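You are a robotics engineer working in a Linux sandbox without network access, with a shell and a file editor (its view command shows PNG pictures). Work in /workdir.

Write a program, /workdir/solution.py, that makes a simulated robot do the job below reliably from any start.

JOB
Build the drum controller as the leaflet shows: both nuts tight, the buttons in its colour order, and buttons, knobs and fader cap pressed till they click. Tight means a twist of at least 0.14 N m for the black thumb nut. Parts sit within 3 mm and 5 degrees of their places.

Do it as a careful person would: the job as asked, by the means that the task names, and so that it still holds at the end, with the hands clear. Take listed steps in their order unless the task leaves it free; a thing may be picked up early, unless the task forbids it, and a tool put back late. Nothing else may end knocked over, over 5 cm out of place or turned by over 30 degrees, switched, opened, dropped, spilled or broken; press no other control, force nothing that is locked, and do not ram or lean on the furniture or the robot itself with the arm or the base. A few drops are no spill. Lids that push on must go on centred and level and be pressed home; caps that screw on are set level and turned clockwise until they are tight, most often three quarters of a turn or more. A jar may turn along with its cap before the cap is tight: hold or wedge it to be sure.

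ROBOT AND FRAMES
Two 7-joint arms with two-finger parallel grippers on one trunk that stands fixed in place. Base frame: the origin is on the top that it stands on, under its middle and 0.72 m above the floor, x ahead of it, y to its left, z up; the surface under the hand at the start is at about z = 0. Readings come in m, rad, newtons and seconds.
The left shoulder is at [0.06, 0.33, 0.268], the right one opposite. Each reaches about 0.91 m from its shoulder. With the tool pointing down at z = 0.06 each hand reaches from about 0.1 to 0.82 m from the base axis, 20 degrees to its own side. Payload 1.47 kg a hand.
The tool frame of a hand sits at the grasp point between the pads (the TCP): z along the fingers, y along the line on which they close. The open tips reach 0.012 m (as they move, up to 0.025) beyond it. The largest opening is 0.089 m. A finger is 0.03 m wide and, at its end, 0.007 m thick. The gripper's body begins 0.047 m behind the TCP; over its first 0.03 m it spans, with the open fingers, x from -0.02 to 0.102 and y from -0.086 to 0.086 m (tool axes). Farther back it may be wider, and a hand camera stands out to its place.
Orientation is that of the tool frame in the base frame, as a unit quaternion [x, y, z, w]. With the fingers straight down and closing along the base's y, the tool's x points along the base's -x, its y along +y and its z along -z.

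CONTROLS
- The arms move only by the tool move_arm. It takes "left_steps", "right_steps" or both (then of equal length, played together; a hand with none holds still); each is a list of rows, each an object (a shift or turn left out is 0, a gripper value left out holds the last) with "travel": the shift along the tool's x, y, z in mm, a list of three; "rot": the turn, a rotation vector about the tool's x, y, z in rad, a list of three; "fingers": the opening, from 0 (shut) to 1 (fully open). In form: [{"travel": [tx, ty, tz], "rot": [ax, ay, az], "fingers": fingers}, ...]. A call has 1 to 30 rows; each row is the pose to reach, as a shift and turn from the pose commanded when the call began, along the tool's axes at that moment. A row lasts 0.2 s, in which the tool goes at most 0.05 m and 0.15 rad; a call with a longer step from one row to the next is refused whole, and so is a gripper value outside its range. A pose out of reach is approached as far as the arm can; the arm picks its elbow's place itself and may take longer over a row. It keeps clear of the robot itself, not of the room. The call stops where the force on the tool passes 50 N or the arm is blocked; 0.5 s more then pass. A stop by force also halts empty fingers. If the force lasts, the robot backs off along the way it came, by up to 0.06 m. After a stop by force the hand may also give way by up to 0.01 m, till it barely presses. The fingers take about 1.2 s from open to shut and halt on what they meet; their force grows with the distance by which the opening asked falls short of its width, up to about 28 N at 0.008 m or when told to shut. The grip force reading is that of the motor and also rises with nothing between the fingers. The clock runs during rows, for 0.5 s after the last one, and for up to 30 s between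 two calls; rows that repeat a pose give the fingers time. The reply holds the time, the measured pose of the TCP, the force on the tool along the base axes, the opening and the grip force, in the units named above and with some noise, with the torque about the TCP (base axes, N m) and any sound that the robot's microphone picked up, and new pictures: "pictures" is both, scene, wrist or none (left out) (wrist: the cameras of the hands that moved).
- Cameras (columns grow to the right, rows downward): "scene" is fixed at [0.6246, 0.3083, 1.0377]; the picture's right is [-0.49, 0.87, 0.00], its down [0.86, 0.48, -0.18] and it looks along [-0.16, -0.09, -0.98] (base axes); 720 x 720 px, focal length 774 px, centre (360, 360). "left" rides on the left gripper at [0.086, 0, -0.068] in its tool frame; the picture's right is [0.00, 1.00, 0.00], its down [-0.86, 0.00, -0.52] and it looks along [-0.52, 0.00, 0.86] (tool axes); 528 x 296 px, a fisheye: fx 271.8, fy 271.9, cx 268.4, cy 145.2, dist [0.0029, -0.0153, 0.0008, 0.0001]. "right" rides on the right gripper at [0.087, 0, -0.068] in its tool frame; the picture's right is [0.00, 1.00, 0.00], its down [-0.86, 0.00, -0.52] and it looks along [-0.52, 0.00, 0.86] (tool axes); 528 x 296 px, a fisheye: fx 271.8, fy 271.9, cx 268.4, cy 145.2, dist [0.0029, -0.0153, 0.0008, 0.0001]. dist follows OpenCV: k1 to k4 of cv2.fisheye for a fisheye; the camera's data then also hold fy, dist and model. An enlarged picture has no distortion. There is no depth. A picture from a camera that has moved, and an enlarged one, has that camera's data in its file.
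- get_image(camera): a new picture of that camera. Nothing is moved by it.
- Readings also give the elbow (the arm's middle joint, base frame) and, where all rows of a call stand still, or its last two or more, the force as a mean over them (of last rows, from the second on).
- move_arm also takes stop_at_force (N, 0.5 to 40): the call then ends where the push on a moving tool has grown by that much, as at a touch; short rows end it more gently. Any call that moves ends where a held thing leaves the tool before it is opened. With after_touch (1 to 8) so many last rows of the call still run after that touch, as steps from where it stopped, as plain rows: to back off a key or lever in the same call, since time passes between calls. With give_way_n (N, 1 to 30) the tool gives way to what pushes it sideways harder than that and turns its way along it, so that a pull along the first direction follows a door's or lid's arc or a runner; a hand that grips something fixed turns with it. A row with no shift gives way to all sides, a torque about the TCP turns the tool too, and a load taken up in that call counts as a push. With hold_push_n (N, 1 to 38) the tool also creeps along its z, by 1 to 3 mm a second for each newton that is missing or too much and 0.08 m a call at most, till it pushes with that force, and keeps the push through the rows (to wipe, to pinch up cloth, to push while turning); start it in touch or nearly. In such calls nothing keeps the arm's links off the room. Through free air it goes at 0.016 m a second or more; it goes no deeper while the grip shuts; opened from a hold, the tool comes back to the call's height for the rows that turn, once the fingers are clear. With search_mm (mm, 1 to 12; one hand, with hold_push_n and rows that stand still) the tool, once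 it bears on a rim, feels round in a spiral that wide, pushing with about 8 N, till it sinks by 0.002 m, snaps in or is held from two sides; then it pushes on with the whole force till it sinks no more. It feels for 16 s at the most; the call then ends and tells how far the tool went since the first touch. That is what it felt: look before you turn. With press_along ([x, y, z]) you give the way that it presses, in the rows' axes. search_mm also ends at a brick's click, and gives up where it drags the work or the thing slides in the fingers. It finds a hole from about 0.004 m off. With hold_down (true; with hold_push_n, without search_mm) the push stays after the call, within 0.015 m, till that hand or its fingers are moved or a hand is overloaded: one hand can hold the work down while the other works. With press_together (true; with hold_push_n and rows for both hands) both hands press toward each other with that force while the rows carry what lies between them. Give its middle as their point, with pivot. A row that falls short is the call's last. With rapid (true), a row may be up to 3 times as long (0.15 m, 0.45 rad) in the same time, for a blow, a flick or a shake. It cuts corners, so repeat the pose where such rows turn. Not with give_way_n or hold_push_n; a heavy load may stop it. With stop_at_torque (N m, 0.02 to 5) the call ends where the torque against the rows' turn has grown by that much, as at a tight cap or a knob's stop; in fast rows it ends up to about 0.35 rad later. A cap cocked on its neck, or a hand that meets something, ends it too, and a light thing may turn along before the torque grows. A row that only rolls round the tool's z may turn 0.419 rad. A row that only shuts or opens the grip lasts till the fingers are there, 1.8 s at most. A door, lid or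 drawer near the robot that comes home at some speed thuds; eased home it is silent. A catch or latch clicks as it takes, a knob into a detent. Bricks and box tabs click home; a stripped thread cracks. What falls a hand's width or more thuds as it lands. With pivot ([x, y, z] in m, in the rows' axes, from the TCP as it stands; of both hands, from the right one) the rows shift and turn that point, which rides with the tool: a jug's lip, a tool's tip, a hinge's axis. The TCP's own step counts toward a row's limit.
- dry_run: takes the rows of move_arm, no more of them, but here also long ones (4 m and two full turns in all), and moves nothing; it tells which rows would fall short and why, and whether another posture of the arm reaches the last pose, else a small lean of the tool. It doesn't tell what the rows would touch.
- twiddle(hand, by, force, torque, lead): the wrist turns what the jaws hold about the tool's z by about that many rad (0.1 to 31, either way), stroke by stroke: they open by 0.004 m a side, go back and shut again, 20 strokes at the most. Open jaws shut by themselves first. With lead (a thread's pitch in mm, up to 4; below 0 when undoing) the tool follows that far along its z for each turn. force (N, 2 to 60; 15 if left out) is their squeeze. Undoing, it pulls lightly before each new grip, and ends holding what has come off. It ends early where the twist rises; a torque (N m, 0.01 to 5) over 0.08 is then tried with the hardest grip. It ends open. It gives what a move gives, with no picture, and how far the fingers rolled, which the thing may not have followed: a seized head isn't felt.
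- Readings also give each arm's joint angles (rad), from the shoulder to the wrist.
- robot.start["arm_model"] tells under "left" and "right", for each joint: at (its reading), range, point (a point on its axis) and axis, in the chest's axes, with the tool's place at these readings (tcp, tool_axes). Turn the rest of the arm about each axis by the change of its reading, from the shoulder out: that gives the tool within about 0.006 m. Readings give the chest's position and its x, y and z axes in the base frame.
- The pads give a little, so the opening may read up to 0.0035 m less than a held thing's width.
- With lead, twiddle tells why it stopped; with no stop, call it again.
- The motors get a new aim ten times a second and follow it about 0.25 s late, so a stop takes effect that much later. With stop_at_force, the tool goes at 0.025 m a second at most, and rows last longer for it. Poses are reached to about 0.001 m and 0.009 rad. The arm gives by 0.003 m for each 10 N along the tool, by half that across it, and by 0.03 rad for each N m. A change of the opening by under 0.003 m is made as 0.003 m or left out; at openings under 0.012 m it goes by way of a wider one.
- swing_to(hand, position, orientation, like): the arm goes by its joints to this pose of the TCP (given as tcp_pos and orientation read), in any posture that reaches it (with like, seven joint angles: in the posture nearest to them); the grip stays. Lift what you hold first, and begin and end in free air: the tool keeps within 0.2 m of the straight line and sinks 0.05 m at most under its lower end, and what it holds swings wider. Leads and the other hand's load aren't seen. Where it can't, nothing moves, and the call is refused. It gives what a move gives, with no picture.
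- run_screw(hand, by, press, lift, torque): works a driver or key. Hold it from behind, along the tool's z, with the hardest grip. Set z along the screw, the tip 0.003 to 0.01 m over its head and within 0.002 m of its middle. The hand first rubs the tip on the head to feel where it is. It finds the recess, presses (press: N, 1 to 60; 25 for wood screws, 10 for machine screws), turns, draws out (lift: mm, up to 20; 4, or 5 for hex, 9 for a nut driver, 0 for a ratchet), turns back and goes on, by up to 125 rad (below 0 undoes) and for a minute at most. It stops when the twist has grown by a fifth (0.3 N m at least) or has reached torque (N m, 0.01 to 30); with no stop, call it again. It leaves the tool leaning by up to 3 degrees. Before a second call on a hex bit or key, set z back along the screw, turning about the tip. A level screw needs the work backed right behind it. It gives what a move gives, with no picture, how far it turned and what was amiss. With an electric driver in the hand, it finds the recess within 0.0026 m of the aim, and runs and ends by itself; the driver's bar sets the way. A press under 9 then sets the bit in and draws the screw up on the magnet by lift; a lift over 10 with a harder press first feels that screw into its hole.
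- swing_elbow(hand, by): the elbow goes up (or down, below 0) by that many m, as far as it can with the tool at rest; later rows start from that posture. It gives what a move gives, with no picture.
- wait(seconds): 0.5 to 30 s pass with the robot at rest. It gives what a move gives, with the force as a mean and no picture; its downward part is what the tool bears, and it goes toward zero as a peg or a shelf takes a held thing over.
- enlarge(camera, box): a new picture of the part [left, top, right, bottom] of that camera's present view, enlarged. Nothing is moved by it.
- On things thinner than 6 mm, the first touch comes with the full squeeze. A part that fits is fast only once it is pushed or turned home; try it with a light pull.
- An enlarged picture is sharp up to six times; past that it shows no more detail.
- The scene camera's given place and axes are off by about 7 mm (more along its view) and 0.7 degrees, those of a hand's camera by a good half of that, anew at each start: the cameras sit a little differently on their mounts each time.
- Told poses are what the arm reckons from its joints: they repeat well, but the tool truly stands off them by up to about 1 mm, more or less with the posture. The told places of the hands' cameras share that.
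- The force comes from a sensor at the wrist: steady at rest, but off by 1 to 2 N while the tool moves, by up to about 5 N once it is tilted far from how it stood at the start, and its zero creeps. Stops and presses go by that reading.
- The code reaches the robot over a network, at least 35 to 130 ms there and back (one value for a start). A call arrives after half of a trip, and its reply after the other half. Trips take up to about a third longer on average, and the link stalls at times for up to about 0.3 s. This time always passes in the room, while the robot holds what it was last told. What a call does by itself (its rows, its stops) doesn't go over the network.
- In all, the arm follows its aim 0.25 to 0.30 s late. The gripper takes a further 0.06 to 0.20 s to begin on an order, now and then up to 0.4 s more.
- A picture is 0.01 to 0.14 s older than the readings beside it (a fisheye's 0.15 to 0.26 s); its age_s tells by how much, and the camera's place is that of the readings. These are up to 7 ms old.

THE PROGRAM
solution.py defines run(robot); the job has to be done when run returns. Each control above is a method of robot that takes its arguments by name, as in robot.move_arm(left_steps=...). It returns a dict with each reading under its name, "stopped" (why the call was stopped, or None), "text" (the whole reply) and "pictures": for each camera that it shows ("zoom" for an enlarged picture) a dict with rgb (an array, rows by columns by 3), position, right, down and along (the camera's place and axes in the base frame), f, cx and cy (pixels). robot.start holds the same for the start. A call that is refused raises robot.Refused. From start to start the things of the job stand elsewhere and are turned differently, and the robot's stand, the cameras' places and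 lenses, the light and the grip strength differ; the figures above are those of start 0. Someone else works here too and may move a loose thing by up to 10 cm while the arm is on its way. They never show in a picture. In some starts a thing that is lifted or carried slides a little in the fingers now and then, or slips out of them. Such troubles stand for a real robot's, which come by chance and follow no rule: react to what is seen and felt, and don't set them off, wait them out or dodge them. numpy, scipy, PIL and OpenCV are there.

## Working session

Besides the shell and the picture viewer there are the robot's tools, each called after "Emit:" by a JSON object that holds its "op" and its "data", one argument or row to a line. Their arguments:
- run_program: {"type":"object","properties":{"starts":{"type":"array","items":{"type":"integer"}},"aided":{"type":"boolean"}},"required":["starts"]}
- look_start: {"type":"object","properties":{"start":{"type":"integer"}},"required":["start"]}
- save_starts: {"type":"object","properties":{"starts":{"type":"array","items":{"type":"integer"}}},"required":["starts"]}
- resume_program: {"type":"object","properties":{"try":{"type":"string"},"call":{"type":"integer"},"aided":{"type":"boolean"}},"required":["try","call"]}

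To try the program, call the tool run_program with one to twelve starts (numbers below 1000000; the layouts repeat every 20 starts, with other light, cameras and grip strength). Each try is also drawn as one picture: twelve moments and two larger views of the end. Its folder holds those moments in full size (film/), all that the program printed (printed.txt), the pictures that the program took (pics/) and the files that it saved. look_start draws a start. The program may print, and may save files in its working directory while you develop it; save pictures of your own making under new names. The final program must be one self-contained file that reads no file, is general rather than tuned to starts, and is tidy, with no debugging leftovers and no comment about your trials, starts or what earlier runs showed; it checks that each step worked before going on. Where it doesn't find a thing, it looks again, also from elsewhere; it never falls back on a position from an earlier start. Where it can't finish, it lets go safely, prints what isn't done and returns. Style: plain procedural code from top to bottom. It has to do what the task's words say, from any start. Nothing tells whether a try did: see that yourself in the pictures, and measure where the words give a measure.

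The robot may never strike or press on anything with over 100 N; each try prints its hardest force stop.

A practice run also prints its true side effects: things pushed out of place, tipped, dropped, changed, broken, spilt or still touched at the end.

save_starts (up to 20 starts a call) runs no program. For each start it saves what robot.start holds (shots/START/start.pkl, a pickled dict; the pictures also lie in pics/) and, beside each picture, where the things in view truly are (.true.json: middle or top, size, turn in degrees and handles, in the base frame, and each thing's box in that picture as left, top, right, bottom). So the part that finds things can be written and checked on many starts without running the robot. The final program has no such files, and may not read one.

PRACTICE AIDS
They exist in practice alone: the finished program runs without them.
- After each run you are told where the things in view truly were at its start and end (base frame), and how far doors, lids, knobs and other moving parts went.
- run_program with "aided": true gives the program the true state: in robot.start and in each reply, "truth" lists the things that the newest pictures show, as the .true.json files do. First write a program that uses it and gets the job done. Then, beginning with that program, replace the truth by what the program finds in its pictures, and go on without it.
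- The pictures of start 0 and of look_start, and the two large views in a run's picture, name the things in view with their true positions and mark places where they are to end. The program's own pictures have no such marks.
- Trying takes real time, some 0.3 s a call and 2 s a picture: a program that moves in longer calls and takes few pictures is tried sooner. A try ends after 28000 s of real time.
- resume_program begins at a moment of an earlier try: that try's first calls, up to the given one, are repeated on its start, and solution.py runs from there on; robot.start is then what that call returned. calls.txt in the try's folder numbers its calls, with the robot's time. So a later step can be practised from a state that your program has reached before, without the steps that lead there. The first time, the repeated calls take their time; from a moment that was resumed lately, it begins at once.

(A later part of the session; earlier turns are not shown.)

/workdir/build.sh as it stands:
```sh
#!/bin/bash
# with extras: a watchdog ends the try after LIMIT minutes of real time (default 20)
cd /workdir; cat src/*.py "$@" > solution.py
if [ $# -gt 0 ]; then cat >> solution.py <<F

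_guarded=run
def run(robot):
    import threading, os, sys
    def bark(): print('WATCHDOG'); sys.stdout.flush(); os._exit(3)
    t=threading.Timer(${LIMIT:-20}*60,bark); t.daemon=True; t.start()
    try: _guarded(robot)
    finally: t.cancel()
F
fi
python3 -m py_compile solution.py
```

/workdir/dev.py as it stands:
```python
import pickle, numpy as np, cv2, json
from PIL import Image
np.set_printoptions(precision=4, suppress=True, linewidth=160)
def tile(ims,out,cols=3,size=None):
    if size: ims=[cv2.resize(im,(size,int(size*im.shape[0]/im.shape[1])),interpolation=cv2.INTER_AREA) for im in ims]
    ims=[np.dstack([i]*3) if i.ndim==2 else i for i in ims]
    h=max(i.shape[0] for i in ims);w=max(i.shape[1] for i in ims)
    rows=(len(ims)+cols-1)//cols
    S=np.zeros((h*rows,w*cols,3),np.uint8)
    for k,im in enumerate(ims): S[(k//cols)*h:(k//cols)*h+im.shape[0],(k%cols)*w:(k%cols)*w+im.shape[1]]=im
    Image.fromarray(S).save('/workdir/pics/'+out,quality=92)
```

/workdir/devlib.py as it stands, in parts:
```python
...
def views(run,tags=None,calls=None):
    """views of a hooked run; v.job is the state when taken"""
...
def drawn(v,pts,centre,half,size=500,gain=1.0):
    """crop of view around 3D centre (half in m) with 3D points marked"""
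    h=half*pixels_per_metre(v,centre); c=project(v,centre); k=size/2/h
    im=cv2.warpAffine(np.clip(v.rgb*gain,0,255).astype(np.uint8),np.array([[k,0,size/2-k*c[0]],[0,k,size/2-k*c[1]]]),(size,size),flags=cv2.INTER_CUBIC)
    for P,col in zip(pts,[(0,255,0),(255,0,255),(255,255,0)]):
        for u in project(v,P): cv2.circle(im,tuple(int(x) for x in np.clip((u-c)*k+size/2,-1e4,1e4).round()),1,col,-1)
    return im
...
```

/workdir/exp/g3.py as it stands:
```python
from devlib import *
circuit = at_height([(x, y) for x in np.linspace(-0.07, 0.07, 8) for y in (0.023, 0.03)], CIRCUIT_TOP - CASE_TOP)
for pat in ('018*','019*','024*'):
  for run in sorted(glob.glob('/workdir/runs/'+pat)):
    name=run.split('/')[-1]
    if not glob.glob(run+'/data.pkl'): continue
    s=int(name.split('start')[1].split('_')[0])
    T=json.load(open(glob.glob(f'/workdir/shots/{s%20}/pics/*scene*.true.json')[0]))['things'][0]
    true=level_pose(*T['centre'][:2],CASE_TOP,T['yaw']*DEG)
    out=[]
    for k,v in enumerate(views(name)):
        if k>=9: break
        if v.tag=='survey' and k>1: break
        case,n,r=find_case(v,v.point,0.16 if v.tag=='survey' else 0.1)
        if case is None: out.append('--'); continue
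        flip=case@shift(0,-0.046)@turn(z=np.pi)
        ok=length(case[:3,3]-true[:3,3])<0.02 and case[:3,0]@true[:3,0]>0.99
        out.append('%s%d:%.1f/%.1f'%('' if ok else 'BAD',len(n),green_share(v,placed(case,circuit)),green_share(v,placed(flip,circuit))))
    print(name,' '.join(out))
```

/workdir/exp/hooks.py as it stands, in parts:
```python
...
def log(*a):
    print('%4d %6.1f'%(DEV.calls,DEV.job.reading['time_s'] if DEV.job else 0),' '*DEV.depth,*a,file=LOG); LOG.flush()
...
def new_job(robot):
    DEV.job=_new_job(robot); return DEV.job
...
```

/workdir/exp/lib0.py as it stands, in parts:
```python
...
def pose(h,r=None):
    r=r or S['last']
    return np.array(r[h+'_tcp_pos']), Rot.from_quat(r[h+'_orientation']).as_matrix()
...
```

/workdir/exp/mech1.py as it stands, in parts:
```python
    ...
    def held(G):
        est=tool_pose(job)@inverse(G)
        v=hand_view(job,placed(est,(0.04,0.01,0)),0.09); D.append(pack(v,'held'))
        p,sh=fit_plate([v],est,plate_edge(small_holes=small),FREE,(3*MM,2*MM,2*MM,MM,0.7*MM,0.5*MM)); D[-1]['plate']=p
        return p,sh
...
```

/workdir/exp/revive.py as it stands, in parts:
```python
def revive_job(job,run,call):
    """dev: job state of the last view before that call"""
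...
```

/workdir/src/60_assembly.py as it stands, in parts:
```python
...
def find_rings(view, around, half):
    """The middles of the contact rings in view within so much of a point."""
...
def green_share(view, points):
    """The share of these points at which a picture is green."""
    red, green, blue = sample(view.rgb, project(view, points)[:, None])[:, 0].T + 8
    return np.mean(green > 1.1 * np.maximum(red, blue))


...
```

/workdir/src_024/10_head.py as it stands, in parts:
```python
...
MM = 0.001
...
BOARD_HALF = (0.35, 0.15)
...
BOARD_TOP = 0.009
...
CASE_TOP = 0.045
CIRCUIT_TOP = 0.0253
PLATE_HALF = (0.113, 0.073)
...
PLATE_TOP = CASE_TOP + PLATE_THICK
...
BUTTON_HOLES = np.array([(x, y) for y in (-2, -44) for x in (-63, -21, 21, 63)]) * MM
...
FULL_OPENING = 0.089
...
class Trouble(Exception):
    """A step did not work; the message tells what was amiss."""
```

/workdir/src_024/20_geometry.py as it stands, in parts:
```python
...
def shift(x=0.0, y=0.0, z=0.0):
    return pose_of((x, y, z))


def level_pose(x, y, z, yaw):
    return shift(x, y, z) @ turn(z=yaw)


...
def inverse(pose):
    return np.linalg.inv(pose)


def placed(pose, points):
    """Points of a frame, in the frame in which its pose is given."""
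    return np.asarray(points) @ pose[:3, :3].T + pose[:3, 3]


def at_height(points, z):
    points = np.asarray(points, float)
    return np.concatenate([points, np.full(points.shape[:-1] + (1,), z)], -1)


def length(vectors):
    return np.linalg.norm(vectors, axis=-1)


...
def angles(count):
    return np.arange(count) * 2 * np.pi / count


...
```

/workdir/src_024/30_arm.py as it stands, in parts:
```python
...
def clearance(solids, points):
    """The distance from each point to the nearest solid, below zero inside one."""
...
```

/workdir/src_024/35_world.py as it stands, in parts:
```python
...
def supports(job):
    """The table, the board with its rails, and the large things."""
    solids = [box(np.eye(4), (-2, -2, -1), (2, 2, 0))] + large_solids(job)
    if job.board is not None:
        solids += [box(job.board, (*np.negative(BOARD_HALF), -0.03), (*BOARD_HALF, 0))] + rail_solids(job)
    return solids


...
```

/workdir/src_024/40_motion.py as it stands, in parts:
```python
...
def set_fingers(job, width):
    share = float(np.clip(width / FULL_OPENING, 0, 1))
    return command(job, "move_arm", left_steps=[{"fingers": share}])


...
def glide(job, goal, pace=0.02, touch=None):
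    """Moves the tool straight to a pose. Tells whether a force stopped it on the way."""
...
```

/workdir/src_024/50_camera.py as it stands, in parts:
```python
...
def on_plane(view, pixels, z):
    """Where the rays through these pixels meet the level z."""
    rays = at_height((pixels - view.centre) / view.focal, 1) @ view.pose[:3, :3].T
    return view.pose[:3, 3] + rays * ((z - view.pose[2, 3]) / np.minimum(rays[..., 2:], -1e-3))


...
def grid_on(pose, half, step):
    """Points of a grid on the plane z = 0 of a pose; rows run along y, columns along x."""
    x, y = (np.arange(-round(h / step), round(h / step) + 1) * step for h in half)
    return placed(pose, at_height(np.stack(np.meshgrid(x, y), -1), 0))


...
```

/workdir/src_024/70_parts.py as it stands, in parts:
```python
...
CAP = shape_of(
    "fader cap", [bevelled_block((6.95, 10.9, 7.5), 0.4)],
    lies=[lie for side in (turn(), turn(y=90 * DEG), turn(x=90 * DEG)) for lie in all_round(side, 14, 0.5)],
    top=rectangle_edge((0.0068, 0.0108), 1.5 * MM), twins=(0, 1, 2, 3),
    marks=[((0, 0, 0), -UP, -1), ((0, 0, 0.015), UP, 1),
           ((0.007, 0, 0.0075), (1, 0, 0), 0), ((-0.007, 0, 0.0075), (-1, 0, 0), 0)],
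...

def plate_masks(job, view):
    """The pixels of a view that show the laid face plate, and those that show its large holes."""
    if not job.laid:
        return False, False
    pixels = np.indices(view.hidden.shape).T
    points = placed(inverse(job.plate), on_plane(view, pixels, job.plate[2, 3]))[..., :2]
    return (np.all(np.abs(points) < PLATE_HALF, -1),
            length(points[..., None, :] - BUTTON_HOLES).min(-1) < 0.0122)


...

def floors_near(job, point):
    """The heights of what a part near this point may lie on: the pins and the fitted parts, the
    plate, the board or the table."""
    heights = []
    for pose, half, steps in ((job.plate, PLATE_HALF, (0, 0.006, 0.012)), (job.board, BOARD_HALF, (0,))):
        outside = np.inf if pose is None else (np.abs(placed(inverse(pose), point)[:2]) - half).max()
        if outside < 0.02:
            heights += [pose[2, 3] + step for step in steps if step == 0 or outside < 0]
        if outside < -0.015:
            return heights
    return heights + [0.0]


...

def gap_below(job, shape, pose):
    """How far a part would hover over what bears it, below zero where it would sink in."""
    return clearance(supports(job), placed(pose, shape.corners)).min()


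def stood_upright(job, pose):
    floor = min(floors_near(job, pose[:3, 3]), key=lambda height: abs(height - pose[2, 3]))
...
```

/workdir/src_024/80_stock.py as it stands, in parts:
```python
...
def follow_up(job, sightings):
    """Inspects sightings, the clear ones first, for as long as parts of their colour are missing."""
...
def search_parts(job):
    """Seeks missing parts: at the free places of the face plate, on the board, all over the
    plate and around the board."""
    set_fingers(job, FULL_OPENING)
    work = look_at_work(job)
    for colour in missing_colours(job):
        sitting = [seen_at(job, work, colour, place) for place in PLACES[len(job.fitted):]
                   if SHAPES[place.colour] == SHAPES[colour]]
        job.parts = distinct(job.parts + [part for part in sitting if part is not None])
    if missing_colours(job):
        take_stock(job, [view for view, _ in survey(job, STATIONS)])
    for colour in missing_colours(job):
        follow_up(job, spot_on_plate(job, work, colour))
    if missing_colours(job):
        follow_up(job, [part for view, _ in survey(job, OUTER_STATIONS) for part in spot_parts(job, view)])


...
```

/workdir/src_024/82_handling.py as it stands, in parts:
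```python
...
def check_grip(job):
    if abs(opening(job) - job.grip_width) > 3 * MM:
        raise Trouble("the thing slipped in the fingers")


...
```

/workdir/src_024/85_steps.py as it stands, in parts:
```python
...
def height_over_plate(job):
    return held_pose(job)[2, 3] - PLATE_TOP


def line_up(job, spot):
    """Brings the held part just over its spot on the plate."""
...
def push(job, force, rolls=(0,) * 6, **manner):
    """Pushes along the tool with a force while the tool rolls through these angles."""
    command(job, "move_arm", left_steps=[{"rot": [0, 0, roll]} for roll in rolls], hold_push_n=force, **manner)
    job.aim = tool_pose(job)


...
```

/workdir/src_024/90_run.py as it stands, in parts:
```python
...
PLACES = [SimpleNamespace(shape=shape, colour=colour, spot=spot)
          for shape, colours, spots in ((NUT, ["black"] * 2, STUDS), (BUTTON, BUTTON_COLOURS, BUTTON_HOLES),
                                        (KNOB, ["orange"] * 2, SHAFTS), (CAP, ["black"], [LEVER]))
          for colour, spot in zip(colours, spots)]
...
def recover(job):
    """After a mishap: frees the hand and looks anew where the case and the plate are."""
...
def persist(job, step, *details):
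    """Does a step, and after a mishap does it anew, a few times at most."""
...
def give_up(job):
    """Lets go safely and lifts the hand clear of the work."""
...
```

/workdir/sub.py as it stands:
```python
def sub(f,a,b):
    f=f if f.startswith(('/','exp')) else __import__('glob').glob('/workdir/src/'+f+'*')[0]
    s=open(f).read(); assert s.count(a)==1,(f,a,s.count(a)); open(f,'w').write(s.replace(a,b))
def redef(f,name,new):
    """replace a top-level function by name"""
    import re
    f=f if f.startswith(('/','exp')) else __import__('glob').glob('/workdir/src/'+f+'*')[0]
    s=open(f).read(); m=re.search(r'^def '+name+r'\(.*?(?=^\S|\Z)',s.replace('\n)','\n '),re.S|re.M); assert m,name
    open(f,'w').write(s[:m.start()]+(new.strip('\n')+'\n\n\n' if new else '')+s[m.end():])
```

```bash
cd /workdir && cat > /tmp/e1.py <<'E'
from sub import *
redef('60','find_case','''
def case_from_rings(numbers, rings):
    """The pose of the case that best puts the button holes of these numbers over these rings."""
    model, seen = BUTTON_HOLES[numbers] @ [1, 1j], rings[:, :2] @ [1, 1j]
    yaw = np.angle(np.vdot(model - model.mean(), seen - seen.mean()))
    middle = seen.mean() - np.exp(1j * yaw) * model.mean()
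    return level_pose(middle.real, middle.imag, CASE_TOP, yaw)


def ring_patterns(rings):
    """Yields the ways in which most of the button holes, from end to end, match some of the
    rings: the numbers of the holes, and their rings."""
    for first in rings:
        for second in rings[np.abs(length(rings - first) - 0.042) < 2.5 * MM]:
            row = level_pose(*first, np.arctan2(*(second - first)[1::-1]))
            for hole in BUTTON_HOLES:
                gaps = length(placed(row, at_height(BUTTON_HOLES - hole, 0))[:, None] - rings)
                numbers = np.flatnonzero(gaps.min(1) < 5 * MM)
                if len(numbers) >= 5 and np.ptp(BUTTON_HOLES[numbers, 0]) > 0.1:
                    yield numbers, rings[gaps.argmin(1)[numbers]]


def find_case(view, around, half=0.16):
    """The pose of the open case, or None, and the numbers and places of its contact rings.
    The green circuit board goes on behind the back row, which tells the way round."""
    behind = grid_on(shift(0, 0.026, CIRCUIT_TOP - CASE_TOP), (0.07, 0.004), 0.004).reshape(-1, 3)
    best, most = (None, [], []), 0
    for numbers, rings in ring_patterns(find_rings(view, around, half)):
        case = case_from_rings(numbers, rings)
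        green = green_share(view, placed(case, behind))
        if green > 0.3 and len(numbers) + green > most:
            best, most = (case, numbers, rings), len(numbers) + green
    return best
''')
E
python3 -c "exec(open('/tmp/e1.py').read())"; PYTHONWARNINGS=ignore timeout 550 python3 -c "exec(open('exp/g3.py').read())" > /tmp/o.txt; wc -l /tmp/o.txt; grep -E "BAD|--" /tmp/o.txt; cat exp/plan.py; cat exp/inject.py; cat exp/quick.py
```

```text
34 /tmp/o.txt
018_start42 -- 8:1.0/0.0 7:0.9/0.0 8:1.0/0.0 7:0.7/0.0 8:0.9/0.0 7:1.0/0.0 8:0.9/0.0
024_start71 8:1.0/0.0 8:1.0/0.0 7:0.9/0.0 8:1.0/0.0 -- 8:0.9/0.0 7:0.9/0.0 8:1.0/0.0 8:1.0/0.0

PLAN={0:'plate_rails',1:'plate_case',2:'plate_mid0.35',3:'plate_mid0.7',4:'white',5:'green',6:'nut',7:'knob',8:'cap',9:'recheck',10:'tilt9',11:'moved'}

def layout_of(robot):
    import json,glob
    c=np.array([t for t in robot.start['truth'] if t['name']=='face plate'][0]['centre'])
    G=[[t for t in json.load(open(glob.glob(f'/workdir/shots/{s}/pics/*scene*.true.json')[0]))['things'] if t['name']=='face plate'][0]['centre'] for s in range(20)]
    return int(np.argmin(length(np.array(G)-c)))
def once(name,act,when=lambda *a:True,after=False):
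    f=globals()[name]; done=[]
    def g(*a,**k):
        if not after and not done and when(*a): done.append(1); log('@@@@ inject'); act(*a)
        r=f(*a,**k)
        if after and not done and when(*a): done.append(1); log('@@@@ inject'); act(*a)
        return r
    globals()[name]=g
def drop(job,*a):
    set_fingers(job,opening(job)+0.008); glide(job,shift(z=0.02)@job.aim); set_fingers(job,0)
def drop_at(dx,dy,dz=0.03):
    def act(job,spot):
        T=shift(z=dz)@job.plate@shift(spot[0]+dx,spot[1]+dy,job.held.shape.mouth)@np.array(all_round(np.eye(4),12))@inverse(job.in_tool)
        J,C=rate_tools(job,T,0.03,None); carry(job,T[C.argmin()],J[C.argmin()]); drop(job)
    return act
def recheck(job,*a):
    def yaw():
        R=command(job,'get_image',camera='left'); return [t['yaw'] for t in R['truth'] if 'nut' in t['name'] and t['centre'][2]>0.045]
    log('nut yaw',yaw()); set_fingers(job,0); rest(job); log('m0',job.reading['left_moment'],yaw())
    for k in range(12):
        R=command(job,'move_arm',left_steps=[{'rot':[0,0,0.012]}]*2); log(k,R['left_moment'],R['left_wrist_force'],yaw_of(tool_pose(job)).round(3),yaw() if k%3==2 else '')
        if abs(R['left_moment'][2])>0.24: break
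    log(yaw()); job.aim=tool_pose(job); set_fingers(job,0.033)
def fake_move(job,*a):
    move_work(job,shift(0.05,0.04)@job.plate@turn(z=0.3))
def run(robot):
    job=new_job(robot); L=layout_of(robot); quick_start(job); what=PLAN[L]; places=[]
    print('test',what)
    if what=='plate_rails': once('carry_plate',drop)
    if what=='plate_case': once('lower_plate',lambda j:(glide(j,shift(0.004,0.005)@j.aim),drop(j)))
    if what.startswith('plate_mid'): once('carry_plate',lambda j,o:(glide(j,shift(*(float(what[9:])*(o-j.aim@inverse(j.plate_grip))[:2,3]))@j.aim),drop(j)))
    if what=='white': places=[5]; once('line_up',drop_at(-0.012,0.02))
    if what=='green': places=[3]; once('line_up',drop_at(0.03,0.005))
    if what=='nut': places=[0]; once('line_up',drop_at(0.012,0,0.02))
    if what=='knob': places=[10]; once('line_up',drop_at(0.015,0.005,0.02))
    if what=='cap': places=[12]; once('line_up',drop_at(0.02,0.005,0.02))
    if what=='recheck': places=[0]; once('screw_tight',recheck,after=True)
    if what.startswith('tilt'):
        places=[0]
        def tilt(j,spot):
            P=shift(*held_pose(j)[:3,3]); glide(j,P@turn(*float(what[4:])*DEG*j.aim[:3,1])@inverse(P)@j.aim)
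        once('line_up',tilt,after=True)
    if what=='moved': places=[2,3]; once('line_up',fake_move,lambda j,s:len(j.fitted)==1)
    ok=persist(job,lay_plate) and all(persist(job,fit_small_part,PLACES[i]) for i in places)
    if not ok: give_up(job)
    print('OK' if ok else 'FAILED')

def quick_start(job,plate=True):
    T=job.robot.start['truth']
    park_right_arm(job); locate_board(job); locate_case(job)
    pl=[t for t in T if t['name']=='face plate'][0]
    job.board=level_pose(*pl['centre'][:2],0.009,pl['yaw']*DEG)@shift(0.217,-0.025)
    job.board_rgb=board_colour([hand_view(job,job.case[:3,3],0.2)],job.board)
    job.plate=level_pose(*pl['centre'][:2],0.026,pl['yaw']*DEG)
    L=[t for t in T if t['name']=='leaflet'][0]; job.leaflet=leaflet_solid(level_pose(*L['centre'][:2],0,L['yaw']*DEG)@shift(y=-0.1),-0.24,0.24)
    for t in T:
        if t.get('size',[1])[0]>0.05: continue
        col=t['name'].split()[0].replace('fader','black'); sh=[x for x in SHAPES[col] if x.name in t['name']][0]
        job.parts.append(SimpleNamespace(colour=col,shape=sh,pose=level_pose(*t['centre'][:2],round(t['foot_top_z'][0]/0.009)*0.009,t['yaw']*DEG),score=1,moved=False,exact=t['tilt']<3))
```

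```bash
cd /workdir && cut -c1-170 runs/024_start65/log.txt | head -90
```

```text
   7    9.8  calibrate_camera 
  29   36.7  lay_plate 
  29   36.7   take_plate 
  33   44.0    fit_loose_plate -> 1.00 [-0.42  0.4   0.44] [0.04 0.08 0.49] [e[ 0.39 -0.42  0.64] t0] w29.6 f0
  38   51.4    fit_loose_plate -> 0.90 [-0.64 -0.86 -0.88] [-0.   -0.83  0.47] [e[-0.31  0.23  0.57] t1] w8.0 f28
  39   54.4   lower_plate 
  41   55.9    fit_loose_plate -> 0.96 [-0.15 -0.17 -0.68] [-0.02 -0.27  0.12] [e[0.22 0.3  0.13] t0] w8.0 f28
  44   59.1    fit_loose_plate -> 0.95 [ 0.23  0.05 -0.31] [ 0.04 -0.08 -0.04] [e[ 0.25 -0.12  0.74] t0] w8.0 f28
  47   61.5    fit_loose_plate -> 0.95 [0.2  0.13 0.11] [ 0.03 -0.05  0.01] [e[-0.25 -0.03 -0.25] t0] w8.0 f28
  50   64.0    fit_loose_plate -> 0.98 [-0.48 -0.35 -0.42] [-0.11  0.04  0.09] [e[-0.38 -0.16 -0.07] t0] w8.0 f28
  53   66.4    fit_loose_plate -> 0.95 [ 0.17 -0.05  0.03] [-0.06 -0.01  0.  ] [e[-0.35  0.28  0.06] t0] w8.0 f28
  56   68.8    fit_loose_plate -> 0.98 [0.1  0.02 0.18] [ 0.16 -0.13  0.03] [e[-0.22 -0.35  0.56] t0] w8.0 f28
  59   71.2    fit_loose_plate -> 0.99 [-0.07 -0.04 -0.06] [-0.11  0.05  0.  ] [e[ 0.08  0.31 -0.01] t0] w8.0 f28
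  62   75.6    fit_loose_plate -> 0.98 [ 0.05 -0.18  0.27] [-0.01  0.05  0.02] [e[-0.02 -0.21  0.45] t0] w8.0 f28
  64   80.3   locate_plate 
  67   83.9    fit_loose_plate -> 0.91 [ 5.86 -4.18 33.85] [ 0.21  0.19 -2.61] [e[-0.06 -0.25  0.05] t0] w17.6 f0
  67   83.9    fit_loose_plate -> 0.91 [ 1.36  0.32 21.85] [ 0.21  0.18 -2.61] [e[-0.06 -0.25  0.05] t0] w17.6 f0
  67   83.9    fit_loose_plate -> 0.91 [-0.16  0.31  1.85] [0.2  0.19 0.39] [e[-0.06 -0.25  0.05] t0] w17.6 f0
  67   83.9    fit_loose_plate -> 0.91 [ -1.66   0.19 -14.15] [0.2  0.19 1.89] [e[-0.06 -0.25  0.05] t0] w17.6 f0
  67   83.9  fit_small_part ======== green button [-21.  -2.] real 117
  67   83.9   search_parts 
  68   91.3    look_at_work 
  71   93.9     fit_plate -> 1.00 [ 0.13 -0.09 -0.19] [0. 0. 0.]
  96  127.9    take_stock 
 107  148.8     inspect -> (1.00) white button [665. 352.  14.] t81 s0.80 [white drum button e[ 0.65 -0.01 -0.13] t82]
 117  161.5     inspect -> (1.00) green button [618. 360.  14.] t82 s0.82 [green drum button e[ 0.03 -0.41 -0.32] t82]
 126  174.7     inspect -> (1.00) blue button [439. 363.  14.] t81 s0.61 [blue drum button e[ 0.58 -0.41  0.08] t81]
 135  189.7     inspect -> (1.00) orange knob [403. 353.  10.] t90 s0.84 [orange encoder knob e[-0.21 -0.52 -0.25] t90]
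 135  189.7    take_stock -> 13 parts
 135  189.7   stand_in_reach 
 135  189.7    take_hold green button [618. 360.  14.] t82 s0.82 [green drum button e[ 0.03 -0.41 -0.32] t82] lean 30 w29 cost 1.4 drop 0.0 right 72
 139  197.9     score in take_hold 0.93
 141  202.2    take_hold -> w 28.4
 142  203.7    set_down 
 159  227.8     inspect -> (0.82) green button [480. 295.  24.] t0 s0.87 [green drum button e[0.33 0.33 0.3 ] t0]
 159  227.8   take_hold green button [480. 295.  24.] t0 s0.87 [green drum button e[0.33 0.33 0.3 ] t0] lean 0 w23 cost 0.0 drop 0.0 right 0
 163  232.7    score in take_hold 0.95
 165  236.4   take_hold -> w 22.4
 166  236.4   look_in_hand -> 0.5 w22.4 f28 [-0.34 -0.21 -0.02] [ 0.01  0.34 -0.  ] [green drum button e[0.29 0.43 0.32] t0]
 167  238.1   set_in 
 167  238.1    @@@@ inject
 175  249.2    !! TROUBLE in set_in : the thing slipped in the fingers
 175  249.2  recover 
 178  253.5   look_at_work 
 181  257.1    fit_plate -> 0.92 [-0.17  0.21  0.22] [ 0.    0.   -0.01]
 181  257.1  fit_small_part ======== green button [-21.  -2.] real 333
 181  257.1   search_parts 
 182  259.0    look_at_work 
 185  261.6     fit_plate -> 0.93 [-0.02 -0.    0.2 ] [ 0.    0.   -0.01]
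 185  261.6    seen_at -> green button [473. 206.  47.] t0 s0.75 [green drum button e[ -0.93   2.51 -11.5 ] t158]
 185  261.6   take_hold green button [473. 206.  47.] t0 s0.75 [green drum button e[ -0.93   2.51 -11.5 ] t158] lean 0 w23 cost 0.0 drop 0.0 right 0
 189  266.9    score in take_hold 0.24
 189  266.9    !! TROUBLE in take_hold : the button is no longer where it was
 189  266.9  recover 
 192  271.1   look_at_work 
 195  274.1    fit_plate -> 0.93 [-0.06 -0.   -0.15] [0.   0.   0.02]
 195  274.1  fit_small_part ======== green button [-21.  -2.] real 350
 195  274.1   search_parts 
 196  275.8    look_at_work 
 199  278.3     fit_plate -> 0.93 [-0.03  0.08 -0.22] [ 0.    0.   -0.01]
 199  278.3    seen_at -> green button [473. 205.  46.] t0 s0.74 [green drum button e[ -0.85   2.42 -11.92] t158]
 199  278.3   take_hold green button [473. 205.  46.] t0 s0.74 [green drum button e[ -0.85   2.42 -11.92] t158] lean 0 w23 cost 0.0 drop 0.0 right 0
 203  283.3    score in take_hold 0.19
 203  283.3    !! TROUBLE in take_hold : the button is no longer where it was
 203  283.3  recover 
 206  287.5   look_at_work 
 209  290.5    fit_plate -> 0.93 [0.18 0.04 0.01] [0.   0.   0.01]
 209  290.5  fit_small_part ======== green button [-21.  -2.] real 366
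 209  290.5   search_parts 
 210  292.2    look_at_work 
 213  294.8     fit_plate -> 0.93 [-0.01  0.01  0.02] [ 0.  0. -0.]
 213  294.8    seen_at -> green button [473. 205.  46.] t0 s0.74 [green drum button e[ -1.03   2.37 -11.68] t158]
 213  294.8   take_hold green button [473. 205.  46.] t0 s0.74 [green drum button e[ -1.03   2.37 -11.68] t158] lean 0 w23 cost 0.0 drop 0.0 right 0
 217  299.9    score in take_hold 0.23
 217  299.9    !! TROUBLE in take_hold : the button is no longer where it was
 217  299.9  recover 
 220  304.3   look_at_work 
 223  307.3    fit_plate -> 0.93 [-0.06  0.1   0.07] [0. 0. 0.]
 223  307.3  fit_small_part ======== green button [-21.  -2.] real 382
 223  307.3   search_parts 
 224  309.0    look_at_work 
 227  311.6     fit_plate -> 0.93 [ 0.01 -0.09  0.03] [ 0.  0. -0.]
 227  311.6    seen_at -> green button [473. 205.  46.] t0 s0.74 [green drum button e[ -0.98   2.36 -11.67] t158]
 227  311.6   take_hold green button [473. 205.  46.] t0 s0.74 [green drum button e[ -0.98   2.36 -11.67] t158] lean 0 w23 cost 0.0 drop 0.0 right 0
 231  316.5    score in take_hold 0.29
 231  316.5    !! TROUBLE in take_hold : the button is no longer where it was
 231  316.5  recover 
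 234  320.7   look_at_work 
 237  323.7    fit_plate -> 0.92 [-0.08 -0.35  0.04] [ 0.  0. -0.]
 237  323.7  fit_small_part ======== green button [-21.  -2.] real 398
```

```bash
cd /workdir && python3 - <<'E'
import glob,re,collections,numpy as np
D=collections.defaultdict(list)
for f in sorted(glob.glob('runs/01[89]*/log.txt')+glob.glob('runs/024*/log.txt')):
    k=None
    for l in open(f):
        m=re.search(r'======== \w+ ([a-z ]+)',l)
        if m: k=m.group(1)
        m=re.search(r'foot off \[(.*)\]',l)
        if m: D[k].append([float(x) for x in m.group(1).split()])
for k,v in D.items():
    v=np.array(v); print(k,len(v),'z',np.percentile(v[:,2],[0,5,50,95,100]).round(1),'xy',np.percentile(np.hypot(v[:,0],v[:,1]),[50,95,100]).round(1))
E
grep -n -A25 "give_up" runs/019_start57/log.txt | cut -c1-200 | head -40
```

```text
thumb nut  36 z [4.4 4.8 5.6 6.5 7.1] xy [0.9 3.  3.7]
button  123 z [-18.  -17.6 -16.9 -16.1 -15.6] xy [0.6 1.3 1.7]
knob  29 z [2.  2.2 3.  3.5 3.6] xy [0.7 1.9 2. ]
fader cap  15 z [1.  1.5 2.5 4.7 6. ] xy [0.8 1.5 1.5]
302: 482  658.7  give_up 
303- 484  669.4   look_at_work 
304- 485  669.4    REFUSED swing_to it found no way there; nothing moved
305- 486  669.4    REFUSED swing_to it found no way there; nothing moved
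306- 487  669.4    REFUSED swing_to it found no way there; nothing moved
307- 488  669.4    REFUSED swing_to it found no way there; nothing moved
308- 489  669.4    REFUSED swing_to it found no way there; nothing moved
309- 490  669.4    REFUSED swing_to it found no way there; nothing moved
310- 491  669.4    REFUSED swing_to it found no way there; nothing moved
311- 492  669.4    REFUSED swing_to it found no way there; nothing moved
312- 493  669.4    REFUSED swing_to it found no way there; nothing moved
313- 494  669.4    REFUSED swing_to it found no way there; nothing moved
314- 495  669.4    REFUSED swing_to it found no way there; nothing moved
315- 496  669.4    REFUSED swing_to it found no way there; nothing moved
316- 497  669.4    REFUSED swing_to it found no way there; nothing moved
317- 498  669.4    REFUSED swing_to it found no way there; nothing moved
318- 499  669.4    REFUSED swing_to it found no way there; nothing moved
319- 500  669.4    REFUSED swing_to it found no way there; nothing moved
320- 501  669.4    REFUSED swing_to it found no way there; nothing moved
321- 502  669.4    REFUSED swing_to it found no way there; nothing moved
322- 503  669.4    REFUSED swing_to it found no way there; nothing moved
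323- 504  669.4    REFUSED swing_to it found no way there; nothing moved
324- 505  669.4    REFUSED swing_to it found no way there; nothing moved
325- 506  669.4    REFUSED swing_to it found no way there; nothing moved
326- 507  669.4    REFUSED swing_to it found no way there; nothing moved
327- 508  669.4    REFUSED swing_to it found no way there; nothing moved
```

```bash
cd /workdir && cat > /tmp/e1.py <<'E'
from sub import *
redef('85','set_in','''
def work_in(job, force, **manner):
    push(job, force, **manner)
    check_grip(job)
    push(job, 1)


def set_in(job, spot):
    """Lowers the held part into its hole or onto its pin. Where it bears on the rim, it is
    twisted to and fro, and failing that it feels for its way."""
    shape = job.held.shape
    halfway = (shape.mouth + shape.rest) / 2
    line_up(job, spot)
    glide(job, shift(z=shape.seat - height_over_plate(job)) @ job.aim, 1.5 * MM, touch=3)
    check_grip(job)
    if height_over_plate(job) > shape.rest + 2 * MM:
        twist = (0.04 if shape is CAP else 0.22) * np.sin(np.r_[0, angles(14), 0])
        work_in(job, 6, rolls=twist.tolist(), give_way_n=1)
    if height_over_plate(job) > halfway:
        work_in(job, 10, search_mm=4)
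    if height_over_plate(job) > halfway:
        raise Trouble(f"the {shape.name} did not go in")
''')
E
python3 -c "exec(open('/tmp/e1.py').read())"; cat > exp/g4.py <<'E'
from devlib import *
ims=[]
for v in views('024_start65',None,(185,189)):
    T=[t for t in v.truth if 'green' in t['name'] and t['centre'][2]>0.04][0]; print(T)
    ims.append(drawn(v,[],np.array(T['centre']),0.035,400))
tile(ims,'g2.png',2)
E
PYTHONWARNINGS=ignore timeout 550 python3 -c "exec(open('exp/g4.py').read())"; grep -B12 -A8 "foot off.* 6\.0" runs/01[89]*/log.txt runs/024*/log.txt -h | grep -B12 -A8 -m1 "fader" | cut -c1-160; grep -l "foot off.* \(5\.9\|6\.0\)" runs/*/log.txt
```

```text
{'name': 'green drum button', 'centre': [0.474, 0.203, 0.058], 'size': [0.029, 0.029, 0.03], 'yaw': 17.0, 'tilt': 158, 'foot_top_z': [0.038, 0.079]}
{'name': 'green drum button', 'centre': [0.474, 0.203, 0.058], 'size': [0.029, 0.029, 0.03], 'yaw': 17.0, 'tilt': 158, 'foot_top_z': [0.038, 0.079]}
 270  538.1    * twiddle {} tcp [373.4 166.3  79.1] F [-0.7, -0.6, 0.5] w 0.0335 19.024  
 271  599.9    * twiddle {} tcp [373.3 166.3  76.2] F [-0.8, -0.4, 0.7] w 0.0325 15.533  
 272  659.6    * twiddle {} tcp [373.1 166.3  75.1] F [-0.5, -0.6, 1.0] w 0.0325 3.613  the twist at the wrist rose to the torque asked for
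 273  694.6  fit_small_part ======== blue button [-63.  -2.] real 1174
 273  694.6   pick_up blue button [706. 409.  24.] t0 s0.71 [blue drum button e[-0.62 -0.56  0.3 ] t0] lean 0 w23 cost 0.0 drop 0.0 right 0
 278  701.1    score in pick_up 0.81
 281  707.4   pick_up -> w 22.9
--
 621 1239.8    * move_arm {'hold_push_n': 8} tcp [491.  176.1  91.9] F [-2.3, -0.6, 8.3] w 0.0   
 622 1241.7    * move_arm {'hold_push_n': 20} tcp [490.9 176.1  91.7] F [-2.9, -0.3, 17.9] w 0.0   
 623 1243.5    * move_arm {'hold_push_n': 30} tcp [490.6 176.3  90.8] F [-3.9, 0.0, 29.3] w 0.0  snap 
 624 1245.3    * move_arm {'hold_push_n': 1} tcp [485.7 178.2  91. ] F [-1.0, -0.8, 1.9] w 0.0   
 625 1248.8  fit_small_part ======== black fader cap [42. 48.] real 2014
 625 1248.8   pick_up black fader cap [400. 104.  16.] t0 s0.71 [fader cap e[-0.88 -0.03 -0.5 ] t0] lean 0 w22 cost 0.9 drop 0.0 right 0
 630 1255.0    score in pick_up 0.81
 633 1260.5   pick_up -> w 22.1
 633 1260.5   set_in 
 637 1265.2    look_in_hand -> [1.33 0.   0.19] [-0.01 -0.23  0.01] [fader cap e[ 0.95 -0.46  0.91] t1]
 638 1265.2    fit_plate -> 1.00 [-0.2   0.1   0.01] [ 0.  0. -0.]
 641 1268.2    * move_arm {'stop_at_force': 3} tcp [430.1 171.   82. ] F [0.6, -1.2, 0.4] w 0.0221   stopped in row 8 (left hand): the force on the tool changed
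 641 1270.4   set_in -> foot off [-1.04  0.27  6.01]
runs/018_start46/log.txt
runs/019_start52/log.txt
runs/019_start53/log.txt
runs/019_start56/log.txt
runs/019_start58/log.txt
```

View /workdir/pics/g2.png

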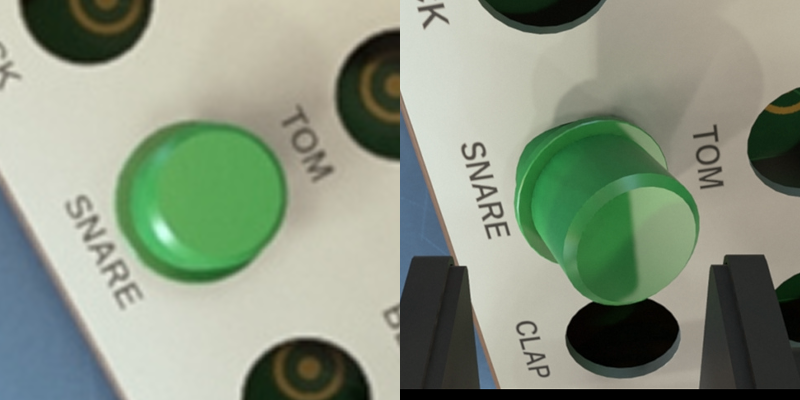

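```bash
cd /workdir && cat > /tmp/e1.py <<'E'
from sub import *
redef('70','plate_masks','''
def over_holes(job, points):
    """Which of these points lie over or in a button hole of the laid face plate."""
    if not job.laid:
        return np.zeros(np.shape(points)[:-1], bool)
    local = placed(inverse(job.plate), points)[..., None, :2]
    return length(local - BUTTON_HOLES).min(-1) < 0.0125


def plate_masks(job, view):
    """The pixels of a view that show the laid face plate, and those that show its large holes."""
    if not job.laid:
        return False, False
    points = on_plane(view, np.indices(view.hidden.shape).T, job.plate[2, 3])
    on_plate = np.all(np.abs(placed(inverse(job.plate), points)[..., :2]) < PLATE_HALF, -1)
    return on_plate, over_holes(job, points)
''')
redef('70','floors_near','''
def outside_by(pose, half, point):
    """How far a point lies outside a rectangle, below zero inside it."""
    return np.inf if pose is None else (np.abs(placed(inverse(pose), point)[:2]) - half).max()


def floors_near(job, point):
    """The heights down to which a part near this point may reach: on the pins and the fitted
    parts, on the plate or in one of its holes, on the board or on the table."""
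    off_plate = outside_by(job.plate, PLATE_HALF, point)
    off_board = outside_by(job.board, BOARD_HALF, point)
    heights = []
    if off_plate < 0.02:
        heights.append(job.plate[2, 3])
    if off_plate < 0:
        heights += [job.plate[2, 3] + step for step in (0.006, 0.012)]
    if over_holes(job, point):
        heights += [PLATE_TOP - depth for depth in (0.005, 0.01, 0.017)]
    if off_plate > -0.015 and off_board < 0.02:
        heights.append(BOARD_TOP)
    if off_plate > -0.015 and off_board > -0.015:
        heights.append(0.0)
    return heights
''')
redef('70','gap_below','''
def gap_below(job, shape, pose):
    """How far a part would hover over what bears it, below zero where it would sink in."""
    corners = placed(pose, shape.corners)
    return clearance(supports(job), corners[~over_holes(job, corners)]).min(initial=np.inf)
''')
sub('80','''    """Seeks missing parts: at the free places of the face plate, on the board, all over the
    plate and around the board."""
    set_fingers(job, FULL_OPENING)
''','''    """Seeks missing parts: where they were last seen, at the free places of the face plate, on
    the board, all over the plate and around the board."""
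    set_fingers(job, FULL_OPENING)
    follow_up(job, [])
''')
E
python3 -c "exec(open('/tmp/e1.py').read())"; cat exp/revive.py; cat > exp/r65.py <<'E'

def run(robot):
    job=new_job(robot); revive_job(job,'024_start65',189)
    for p in job.parts:
        if p.pose[2,3]>0.025: p.exact=False
    recover(job)
    ok=persist(job,fit_small_part,PLACES[3])
    if not ok: give_up(job)
    print('OK' if ok else 'FAILED')
E
LIMIT=35 ./build.sh exp/revive.py exp/r65.py exp/hooks.py; sed -n 187,191p runs/024_start65/calls.txt | cut -c1-150
```

```text
def revive_job(job,run,call):
    """dev: job state of the last view before that call"""
    import pickle
    V=[d for d in pickle.load(open(f'/workdir/runs/{run}/data.pkl','rb'))['views'] if d['call']<=call]
    S=pickle.loads(V[-1]['state']); by={x.name:x for x in(BUTTON,NUT,KNOB,CAP)}
    mk=lambda d:None if d is None else SimpleNamespace(**dict(d,shape=by[d['shape']]))
    aim=job.aim
    vars(job).update(S); job.parts=[mk(d) for d in S['parts']]; job.fitted=[mk(d) for d in S['fitted']]; job.held=mk(S['held']); job.aim=aim
187 265.3 s swing_to
188 266.9 s wait
189 266.9 s enlarge
190 268.5 s wait
191 269.5 s move_arm
```

Emit:
{"op": "resume_program", "data": {
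  "try": "024_start65",
  "call": 188,
  "aided": true
}}

```text
start 65: the program ran to its end; ended at 267 s after 0 calls; force stops 0; side effects: none; picture: runs/025_start65/film.png
truly, at the start (base frame, m): controller case middle [0.492, 0.161, 0.035], turned 177.0 degrees; face plate middle [0.753, 0.15, 0.038], turned 177.0 degrees; black thumb nut middle [0.287, 0.268, 0.016], turned 119.0 degrees; black thumb nut middle [0.229, 0.169, 0.016], turned 35.0 degrees; red drum button middle [0.309, 0.15, 0.024], turned -59.0 degrees; red drum button middle [0.77, 0.257, 0.024], turned -94.0 degrees; yellow drum button middle [0.211, 0.245, 0.024], turned 76.0 degrees; white drum button middle [0.558, 0.279, 0.024], turned 180.0 degrees; blue drum button middle [0.438, 0.363, 0.014], turned 108.0 degrees; green drum button middle [0.217, 0.293, 0.024], turned -174.0 degrees; green drum button middle [0.618, 0.36, 0.014], turned 167.0 degrees; white drum button middle [0.664, 0.352, 0.014], turned -168.0 degrees; orange encoder knob middle [0.327, 0.228, 0.018], turned 165.0 degrees; orange encoder knob middle [0.403, 0.354, 0.01], turned 1.0 degrees; fader cap middle [0.427, 0.053, 0.017], turned -105.0 degrees; leaflet middle [0.492, -0.129, 0.133], turned 163.0 degrees
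truly, at the end (base frame, m): controller case middle [0.492, 0.161, 0.035], turned 177.0 degrees; face plate middle [0.492, 0.161, 0.06], turned 177.0 degrees; black thumb nut middle [0.287, 0.268, 0.016], turned 119.0 degrees; black thumb nut middle [0.229, 0.169, 0.016], turned 35.0 degrees; red drum button middle [0.309, 0.15, 0.024], turned -59.0 degrees; red drum button middle [0.77, 0.257, 0.024], turned -94.0 degrees; yellow drum button middle [0.211, 0.245, 0.024], turned 76.0 degrees; white drum button middle [0.558, 0.279, 0.024], turned 180.0 degrees; blue drum button middle [0.438, 0.363, 0.014], turned 108.0 degrees; green drum button middle [0.217, 0.293, 0.024], turned -174.0 degrees; green drum button middle [0.474, 0.203, 0.058], turned 17.0 degrees; white drum button middle [0.664, 0.352, 0.014], turned -168.0 degrees; orange encoder knob middle [0.327, 0.228, 0.018], turned 165.0 degrees; orange encoder knob middle [0.403, 0.354, 0.01], turned 1.0 degrees; fader cap middle [0.427, 0.053, 0.017], turned -105.0 degrees; blue work board middle [0.538, 0.184, 0.012], turned 177.0 degrees
Traceback (most recent call last):
  File "solution.py", line 2213, in run
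    try: _run(Spy(robot))
         ~~~~^^^^^^^^^^^^
  File "solution.py", line 2129, in run
    job=new_job(robot); revive_job(job,'024_start65',189)
  File "solution.py", line 2192, in new_job
    DEV.job=_new_job(robot); return DEV.job
            ~~~~~~~~^^^^^^^
  File "solution.py", line 2042, in new_job
    job.mount = inverse(job.aim) @ camera_pose(robot.start["pictures"]["left"])
                                               ~~~~~~~~~~~~~~~~~~~~~~~^^^^^^^^
KeyError: 'left'
```

```bash
cd /workdir && cat >> exp/revive.py <<'E'
def lend_pictures(robot):
    robot.start.setdefault('pictures',{})
    if 'left' not in robot.start['pictures']: robot.start['pictures']['left']=robot.get_image(camera='left')['pictures']['left']
E
sed -i 's/    job=new_job(robot); revive/    lend_pictures(robot); job=new_job(robot); revive/' exp/r65.py; LIMIT=35 ./build.sh exp/revive.py exp/r65.py exp/hooks.py
```

```text
(no output)
```

Emit:
{"op": "resume_program", "data": {
  "try": "024_start65",
  "call": 188,
  "aided": true
}}

```text
start 65: the program ran to its end; ended at 500 s after 160 calls; force stops 0; side effects: none; picture: runs/026_start65/film.png
truly, at the start (base frame, m): controller case middle [0.492, 0.161, 0.035], turned 177.0 degrees; face plate middle [0.753, 0.15, 0.038], turned 177.0 degrees; black thumb nut middle [0.287, 0.268, 0.016], turned 119.0 degrees; black thumb nut middle [0.229, 0.169, 0.016], turned 35.0 degrees; red drum button middle [0.309, 0.15, 0.024], turned -59.0 degrees; red drum button middle [0.77, 0.257, 0.024], turned -94.0 degrees; yellow drum button middle [0.211, 0.245, 0.024], turned 76.0 degrees; white drum button middle [0.558, 0.279, 0.024], turned 180.0 degrees; blue drum button middle [0.438, 0.363, 0.014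], turned 108.0 degrees; green drum button middle [0.217, 0.293, 0.024], turned -174.0 degrees; green drum button middle [0.618, 0.36, 0.014], turned 167.0 degrees; white drum button middle [0.664, 0.352, 0.014], turned -168.0 degrees; orange encoder knob middle [0.327, 0.228, 0.018], turned 165.0 degrees; orange encoder knob middle [0.403, 0.354, 0.01], turned 1.0 degrees; fader cap middle [0.427, 0.053, 0.017], turned -105.0 degrees; leaflet middle [0.492, -0.129, 0.133], turned 163.0 degrees
truly, at the end (base frame, m): controller case middle [0.492, 0.161, 0.035], turned 177.0 degrees; face plate middle [0.491, 0.161, 0.06], turned 177.0 degrees; black thumb nut middle [0.287, 0.268, 0.016], turned 119.0 degrees; red drum button middle [0.309, 0.15, 0.024], turned -59.0 degrees; red drum button middle [0.77, 0.257, 0.024], turned -94.0 degrees; yellow drum button middle [0.211, 0.245, 0.024], turned 76.0 degrees; white drum button middle [0.558, 0.279, 0.024], turned 180.0 degrees; blue drum button middle [0.438, 0.363, 0.014], turned 108.0 degrees; green drum button middle [0.217, 0.293, 0.024], turned -174.0 degrees; green drum button middle [0.512, 0.162, 0.045], turned -98.0 degrees; white drum button middle [0.664, 0.352, 0.014], turned -168.0 degrees; orange encoder knob middle [0.327, 0.227, 0.018], turned 165.0 degrees; orange encoder knob middle [0.403, 0.354, 0.01], turned 1.0 degrees; fader cap middle [0.427, 0.053, 0.017], turned -105.0 degrees; blue work board middle [0.538, 0.184, 0.012], turned 177.0 degrees; leaflet middle [0.492, -0.129, 0.133], turned 163.0 degrees
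Mishap: the button slid in the fingers.
Mishap: the button slid in the fingers.
OK
```

```bash
cd /workdir && cut -c1-170 runs/026_start65/log.txt | head -70
```

```text
   1  266.9  recover 
   4  271.0   look_at_work 
   7  274.1    fit_plate -> 0.93 [ 0.31 -0.03 -0.11] [0.   0.   0.04]
   7  274.1  fit_small_part ======== green button [-21.  -2.] real 8
   7  274.1   search_parts 
  17  286.8    inspect -> (0.75) green button [474. 203.  59.] t157 s0.81 [green drum button e[-0.07 -0.14  0.63] t158]
  17  286.8    look_at_work 
  20  290.8     fit_plate -> 0.93 [-0.24 -0.2   0.12] [ 0.    0.   -0.03]
  20  290.8   stand_in_reach 
  20  290.8    take_hold green button [474. 203.  59.] t157 s0.81 [green drum button e[-0.07 -0.14  0.63] t158] lean 5 w29 cost 3.9 drop 0.0 right 60
  24  302.9     score in take_hold 0.81
  26  307.0    take_hold -> w 28.4
  27  308.6    set_down 
  46  336.1     inspect -> (0.81) green button [478. 297.  23.] t81 s0.85 [green drum button e[ 0.46  0.54 -0.25] t81]
  46  336.1   stand_in_reach 
  46  336.1    take_hold green button [478. 297.  23.] t81 s0.85 [green drum button e[ 0.46  0.54 -0.25] t81] lean 15 w29 cost 1.9 drop 0.0 right 72
  50  342.6     score in take_hold 0.94
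  52  346.3    take_hold -> w 28.4
  53  347.9    set_down 
  70  372.6     inspect -> (0.85) green button [481. 296.  24.] t0 s0.87 [green drum button e[0.05 0.55 0.3 ] t0]
  70  372.6   take_hold green button [481. 296.  24.] t0 s0.87 [green drum button e[0.05 0.55 0.3 ] t0] lean 0 w23 cost 0.0 drop 0.0 right 0
  74  377.6    score in take_hold 0.94
  76  381.3   take_hold -> w 22.8
  77  381.3   look_in_hand -> 0.3 w22.8 f27 [-0.03 -0.23 -0.03] [-0.    0.48  0.  ] [green drum button e[ 0.1  -0.27  0.33] t0]
  78  383.0   set_in 
  82  387.9    look_in_hand -> 2.1 w22.4 f28 [ 1.75 -0.    0.18] [ 0.   -1.21 -0.  ] [green drum button e[ 0.25 -1.01  2.44] t0]
  82  387.9    !! TROUBLE in set_in : the button slid in the fingers
  82  387.9  recover 
  84  391.8   look_at_work 
  87  395.4    fit_plate -> 0.99 [-0.02  0.3   0.03] [ 0.    0.   -0.01]
  87  395.4   put_aside 
  87  395.4    set_down 
  91  400.7     * move_arm {'stop_at_force': 3} tcp [245.5  97.1  62. ] F [-0.6, 0.0, 0.6] w 0.022   stopped in row 4 (left hand): touch
  99  414.6     inspect -> (0.87) green button [245.  98.  24.] t0 s0.89 [green drum button e[ 0.44 -0.49  0.3 ] t0]
  99  414.6   look_at_work 
 102  418.7    fit_plate -> 1.00 [-0.22 -0.21 -0.09] [0.   0.   0.01]
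 102  418.7  fit_small_part ======== green button [-21.  -2.] real 157
 102  418.7   take_hold green button [245.  98.  24.] t0 s0.89 [green drum button e[ 0.44 -0.49  0.3 ] t0] lean 0 w23 cost 0.0 drop 0.0 right 0
 106  422.6    score in take_hold 0.94
 108  426.2   take_hold -> w 22.8
 109  426.2   look_in_hand -> 0.2 w22.8 f28 [-0.13 -0.16 -0.07] [-0.   -0.05  0.  ] [green drum button e[ 0.57 -0.34  0.37] t0]
 110  427.9   set_in 
 114  432.7    look_in_hand -> 2.2 w22.4 f28 [ 1.87 -0.01  0.14] [-0.   -1.25 -0.  ] [green drum button e[ 0.92 -1.45  2.24] t0]
 114  432.7    !! TROUBLE in set_in : the button slid in the fingers
 114  432.7  recover 
 116  436.5   look_at_work 
 119  439.9    fit_plate -> 1.00 [0.02 0.11 0.02] [ 0.    0.   -0.02]
 119  439.9   put_aside 
 119  439.9    set_down 
 123  446.2     * move_arm {'stop_at_force': 3} tcp [245.3  95.   58. ] F [-0.7, 0.0, 0.1] w 0.0224   stopped in row 6 (left hand): touch
 131  459.9     inspect -> (0.89) green button [246.  95.  24.] t0 s0.89 [green drum button e[0.46 0.46 0.3 ] t0]
 131  459.9   look_at_work 
 134  464.2    fit_plate -> 1.00 [ 0.11 -0.17 -0.01] [0.   0.   0.01]
 134  464.2  fit_small_part ======== green button [-21.  -2.] real 206
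 134  464.2   take_hold green button [246.  95.  24.] t0 s0.89 [green drum button e[0.46 0.46 0.3 ] t0] lean 0 w23 cost 0.0 drop 0.0 right 0
 138  468.1    score in take_hold 0.94
 140  471.6   take_hold -> w 22.8
 141  471.6   look_in_hand -> 0.4 w22.8 f28 [-0.19 -0.24 -0.16] [-0.01 -0.28  0.  ] [green drum button e[-0.06 -0.12  0.46] t0]
 142  473.2   set_in 
 146  477.6    look_in_hand -> 0.1 w22.8 f28 [-0.03  0.01 -0.05] [ 0.   -0.24  0.  ] [green drum button e[0.08 0.19 0.42] t0]
 147  477.6    fit_plate -> 1.00 [-0.    0.16 -0.04] [0.   0.   0.01]
 150  480.6    * move_arm {'stop_at_force': 3} tcp [513.2 161.7  92.5] F [-0.6, -0.1, -0.1] w 0.0228   stopped in row 6 (left hand): touch
 151  482.3    * move_arm {'hold_push_n': 6} tcp [513.6 161.5  77.4] F [-0.4, 0.6, 4.6] w 0.0228   
 152  486.1    * move_arm {'hold_push_n': 1} tcp [512.  162.9  77.7] F [0.1, -0.6, 0.3] w 0.0228   
 152  487.9   set_in -> foot off [  1.11  -0.93 -16.34]
 154  490.5   press_home 
 157  493.1    * move_arm {'hold_push_n': 6} tcp [514.  160.9  86.4] F [-0.6, 0.6, 5.3] w 0.0   
 158  494.9    * move_arm {'hold_push_n': 20} tcp [514.3 160.7  84.8] F [-2.7, 0.3, 17.7] w 0.0  snap 
 159  496.7    * move_arm {'hold_push_n': 1} tcp [511.  162.2  85.2] F [-0.2, -0.5, 0.6] w 0.0   
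 160  500.1  END real 260
```

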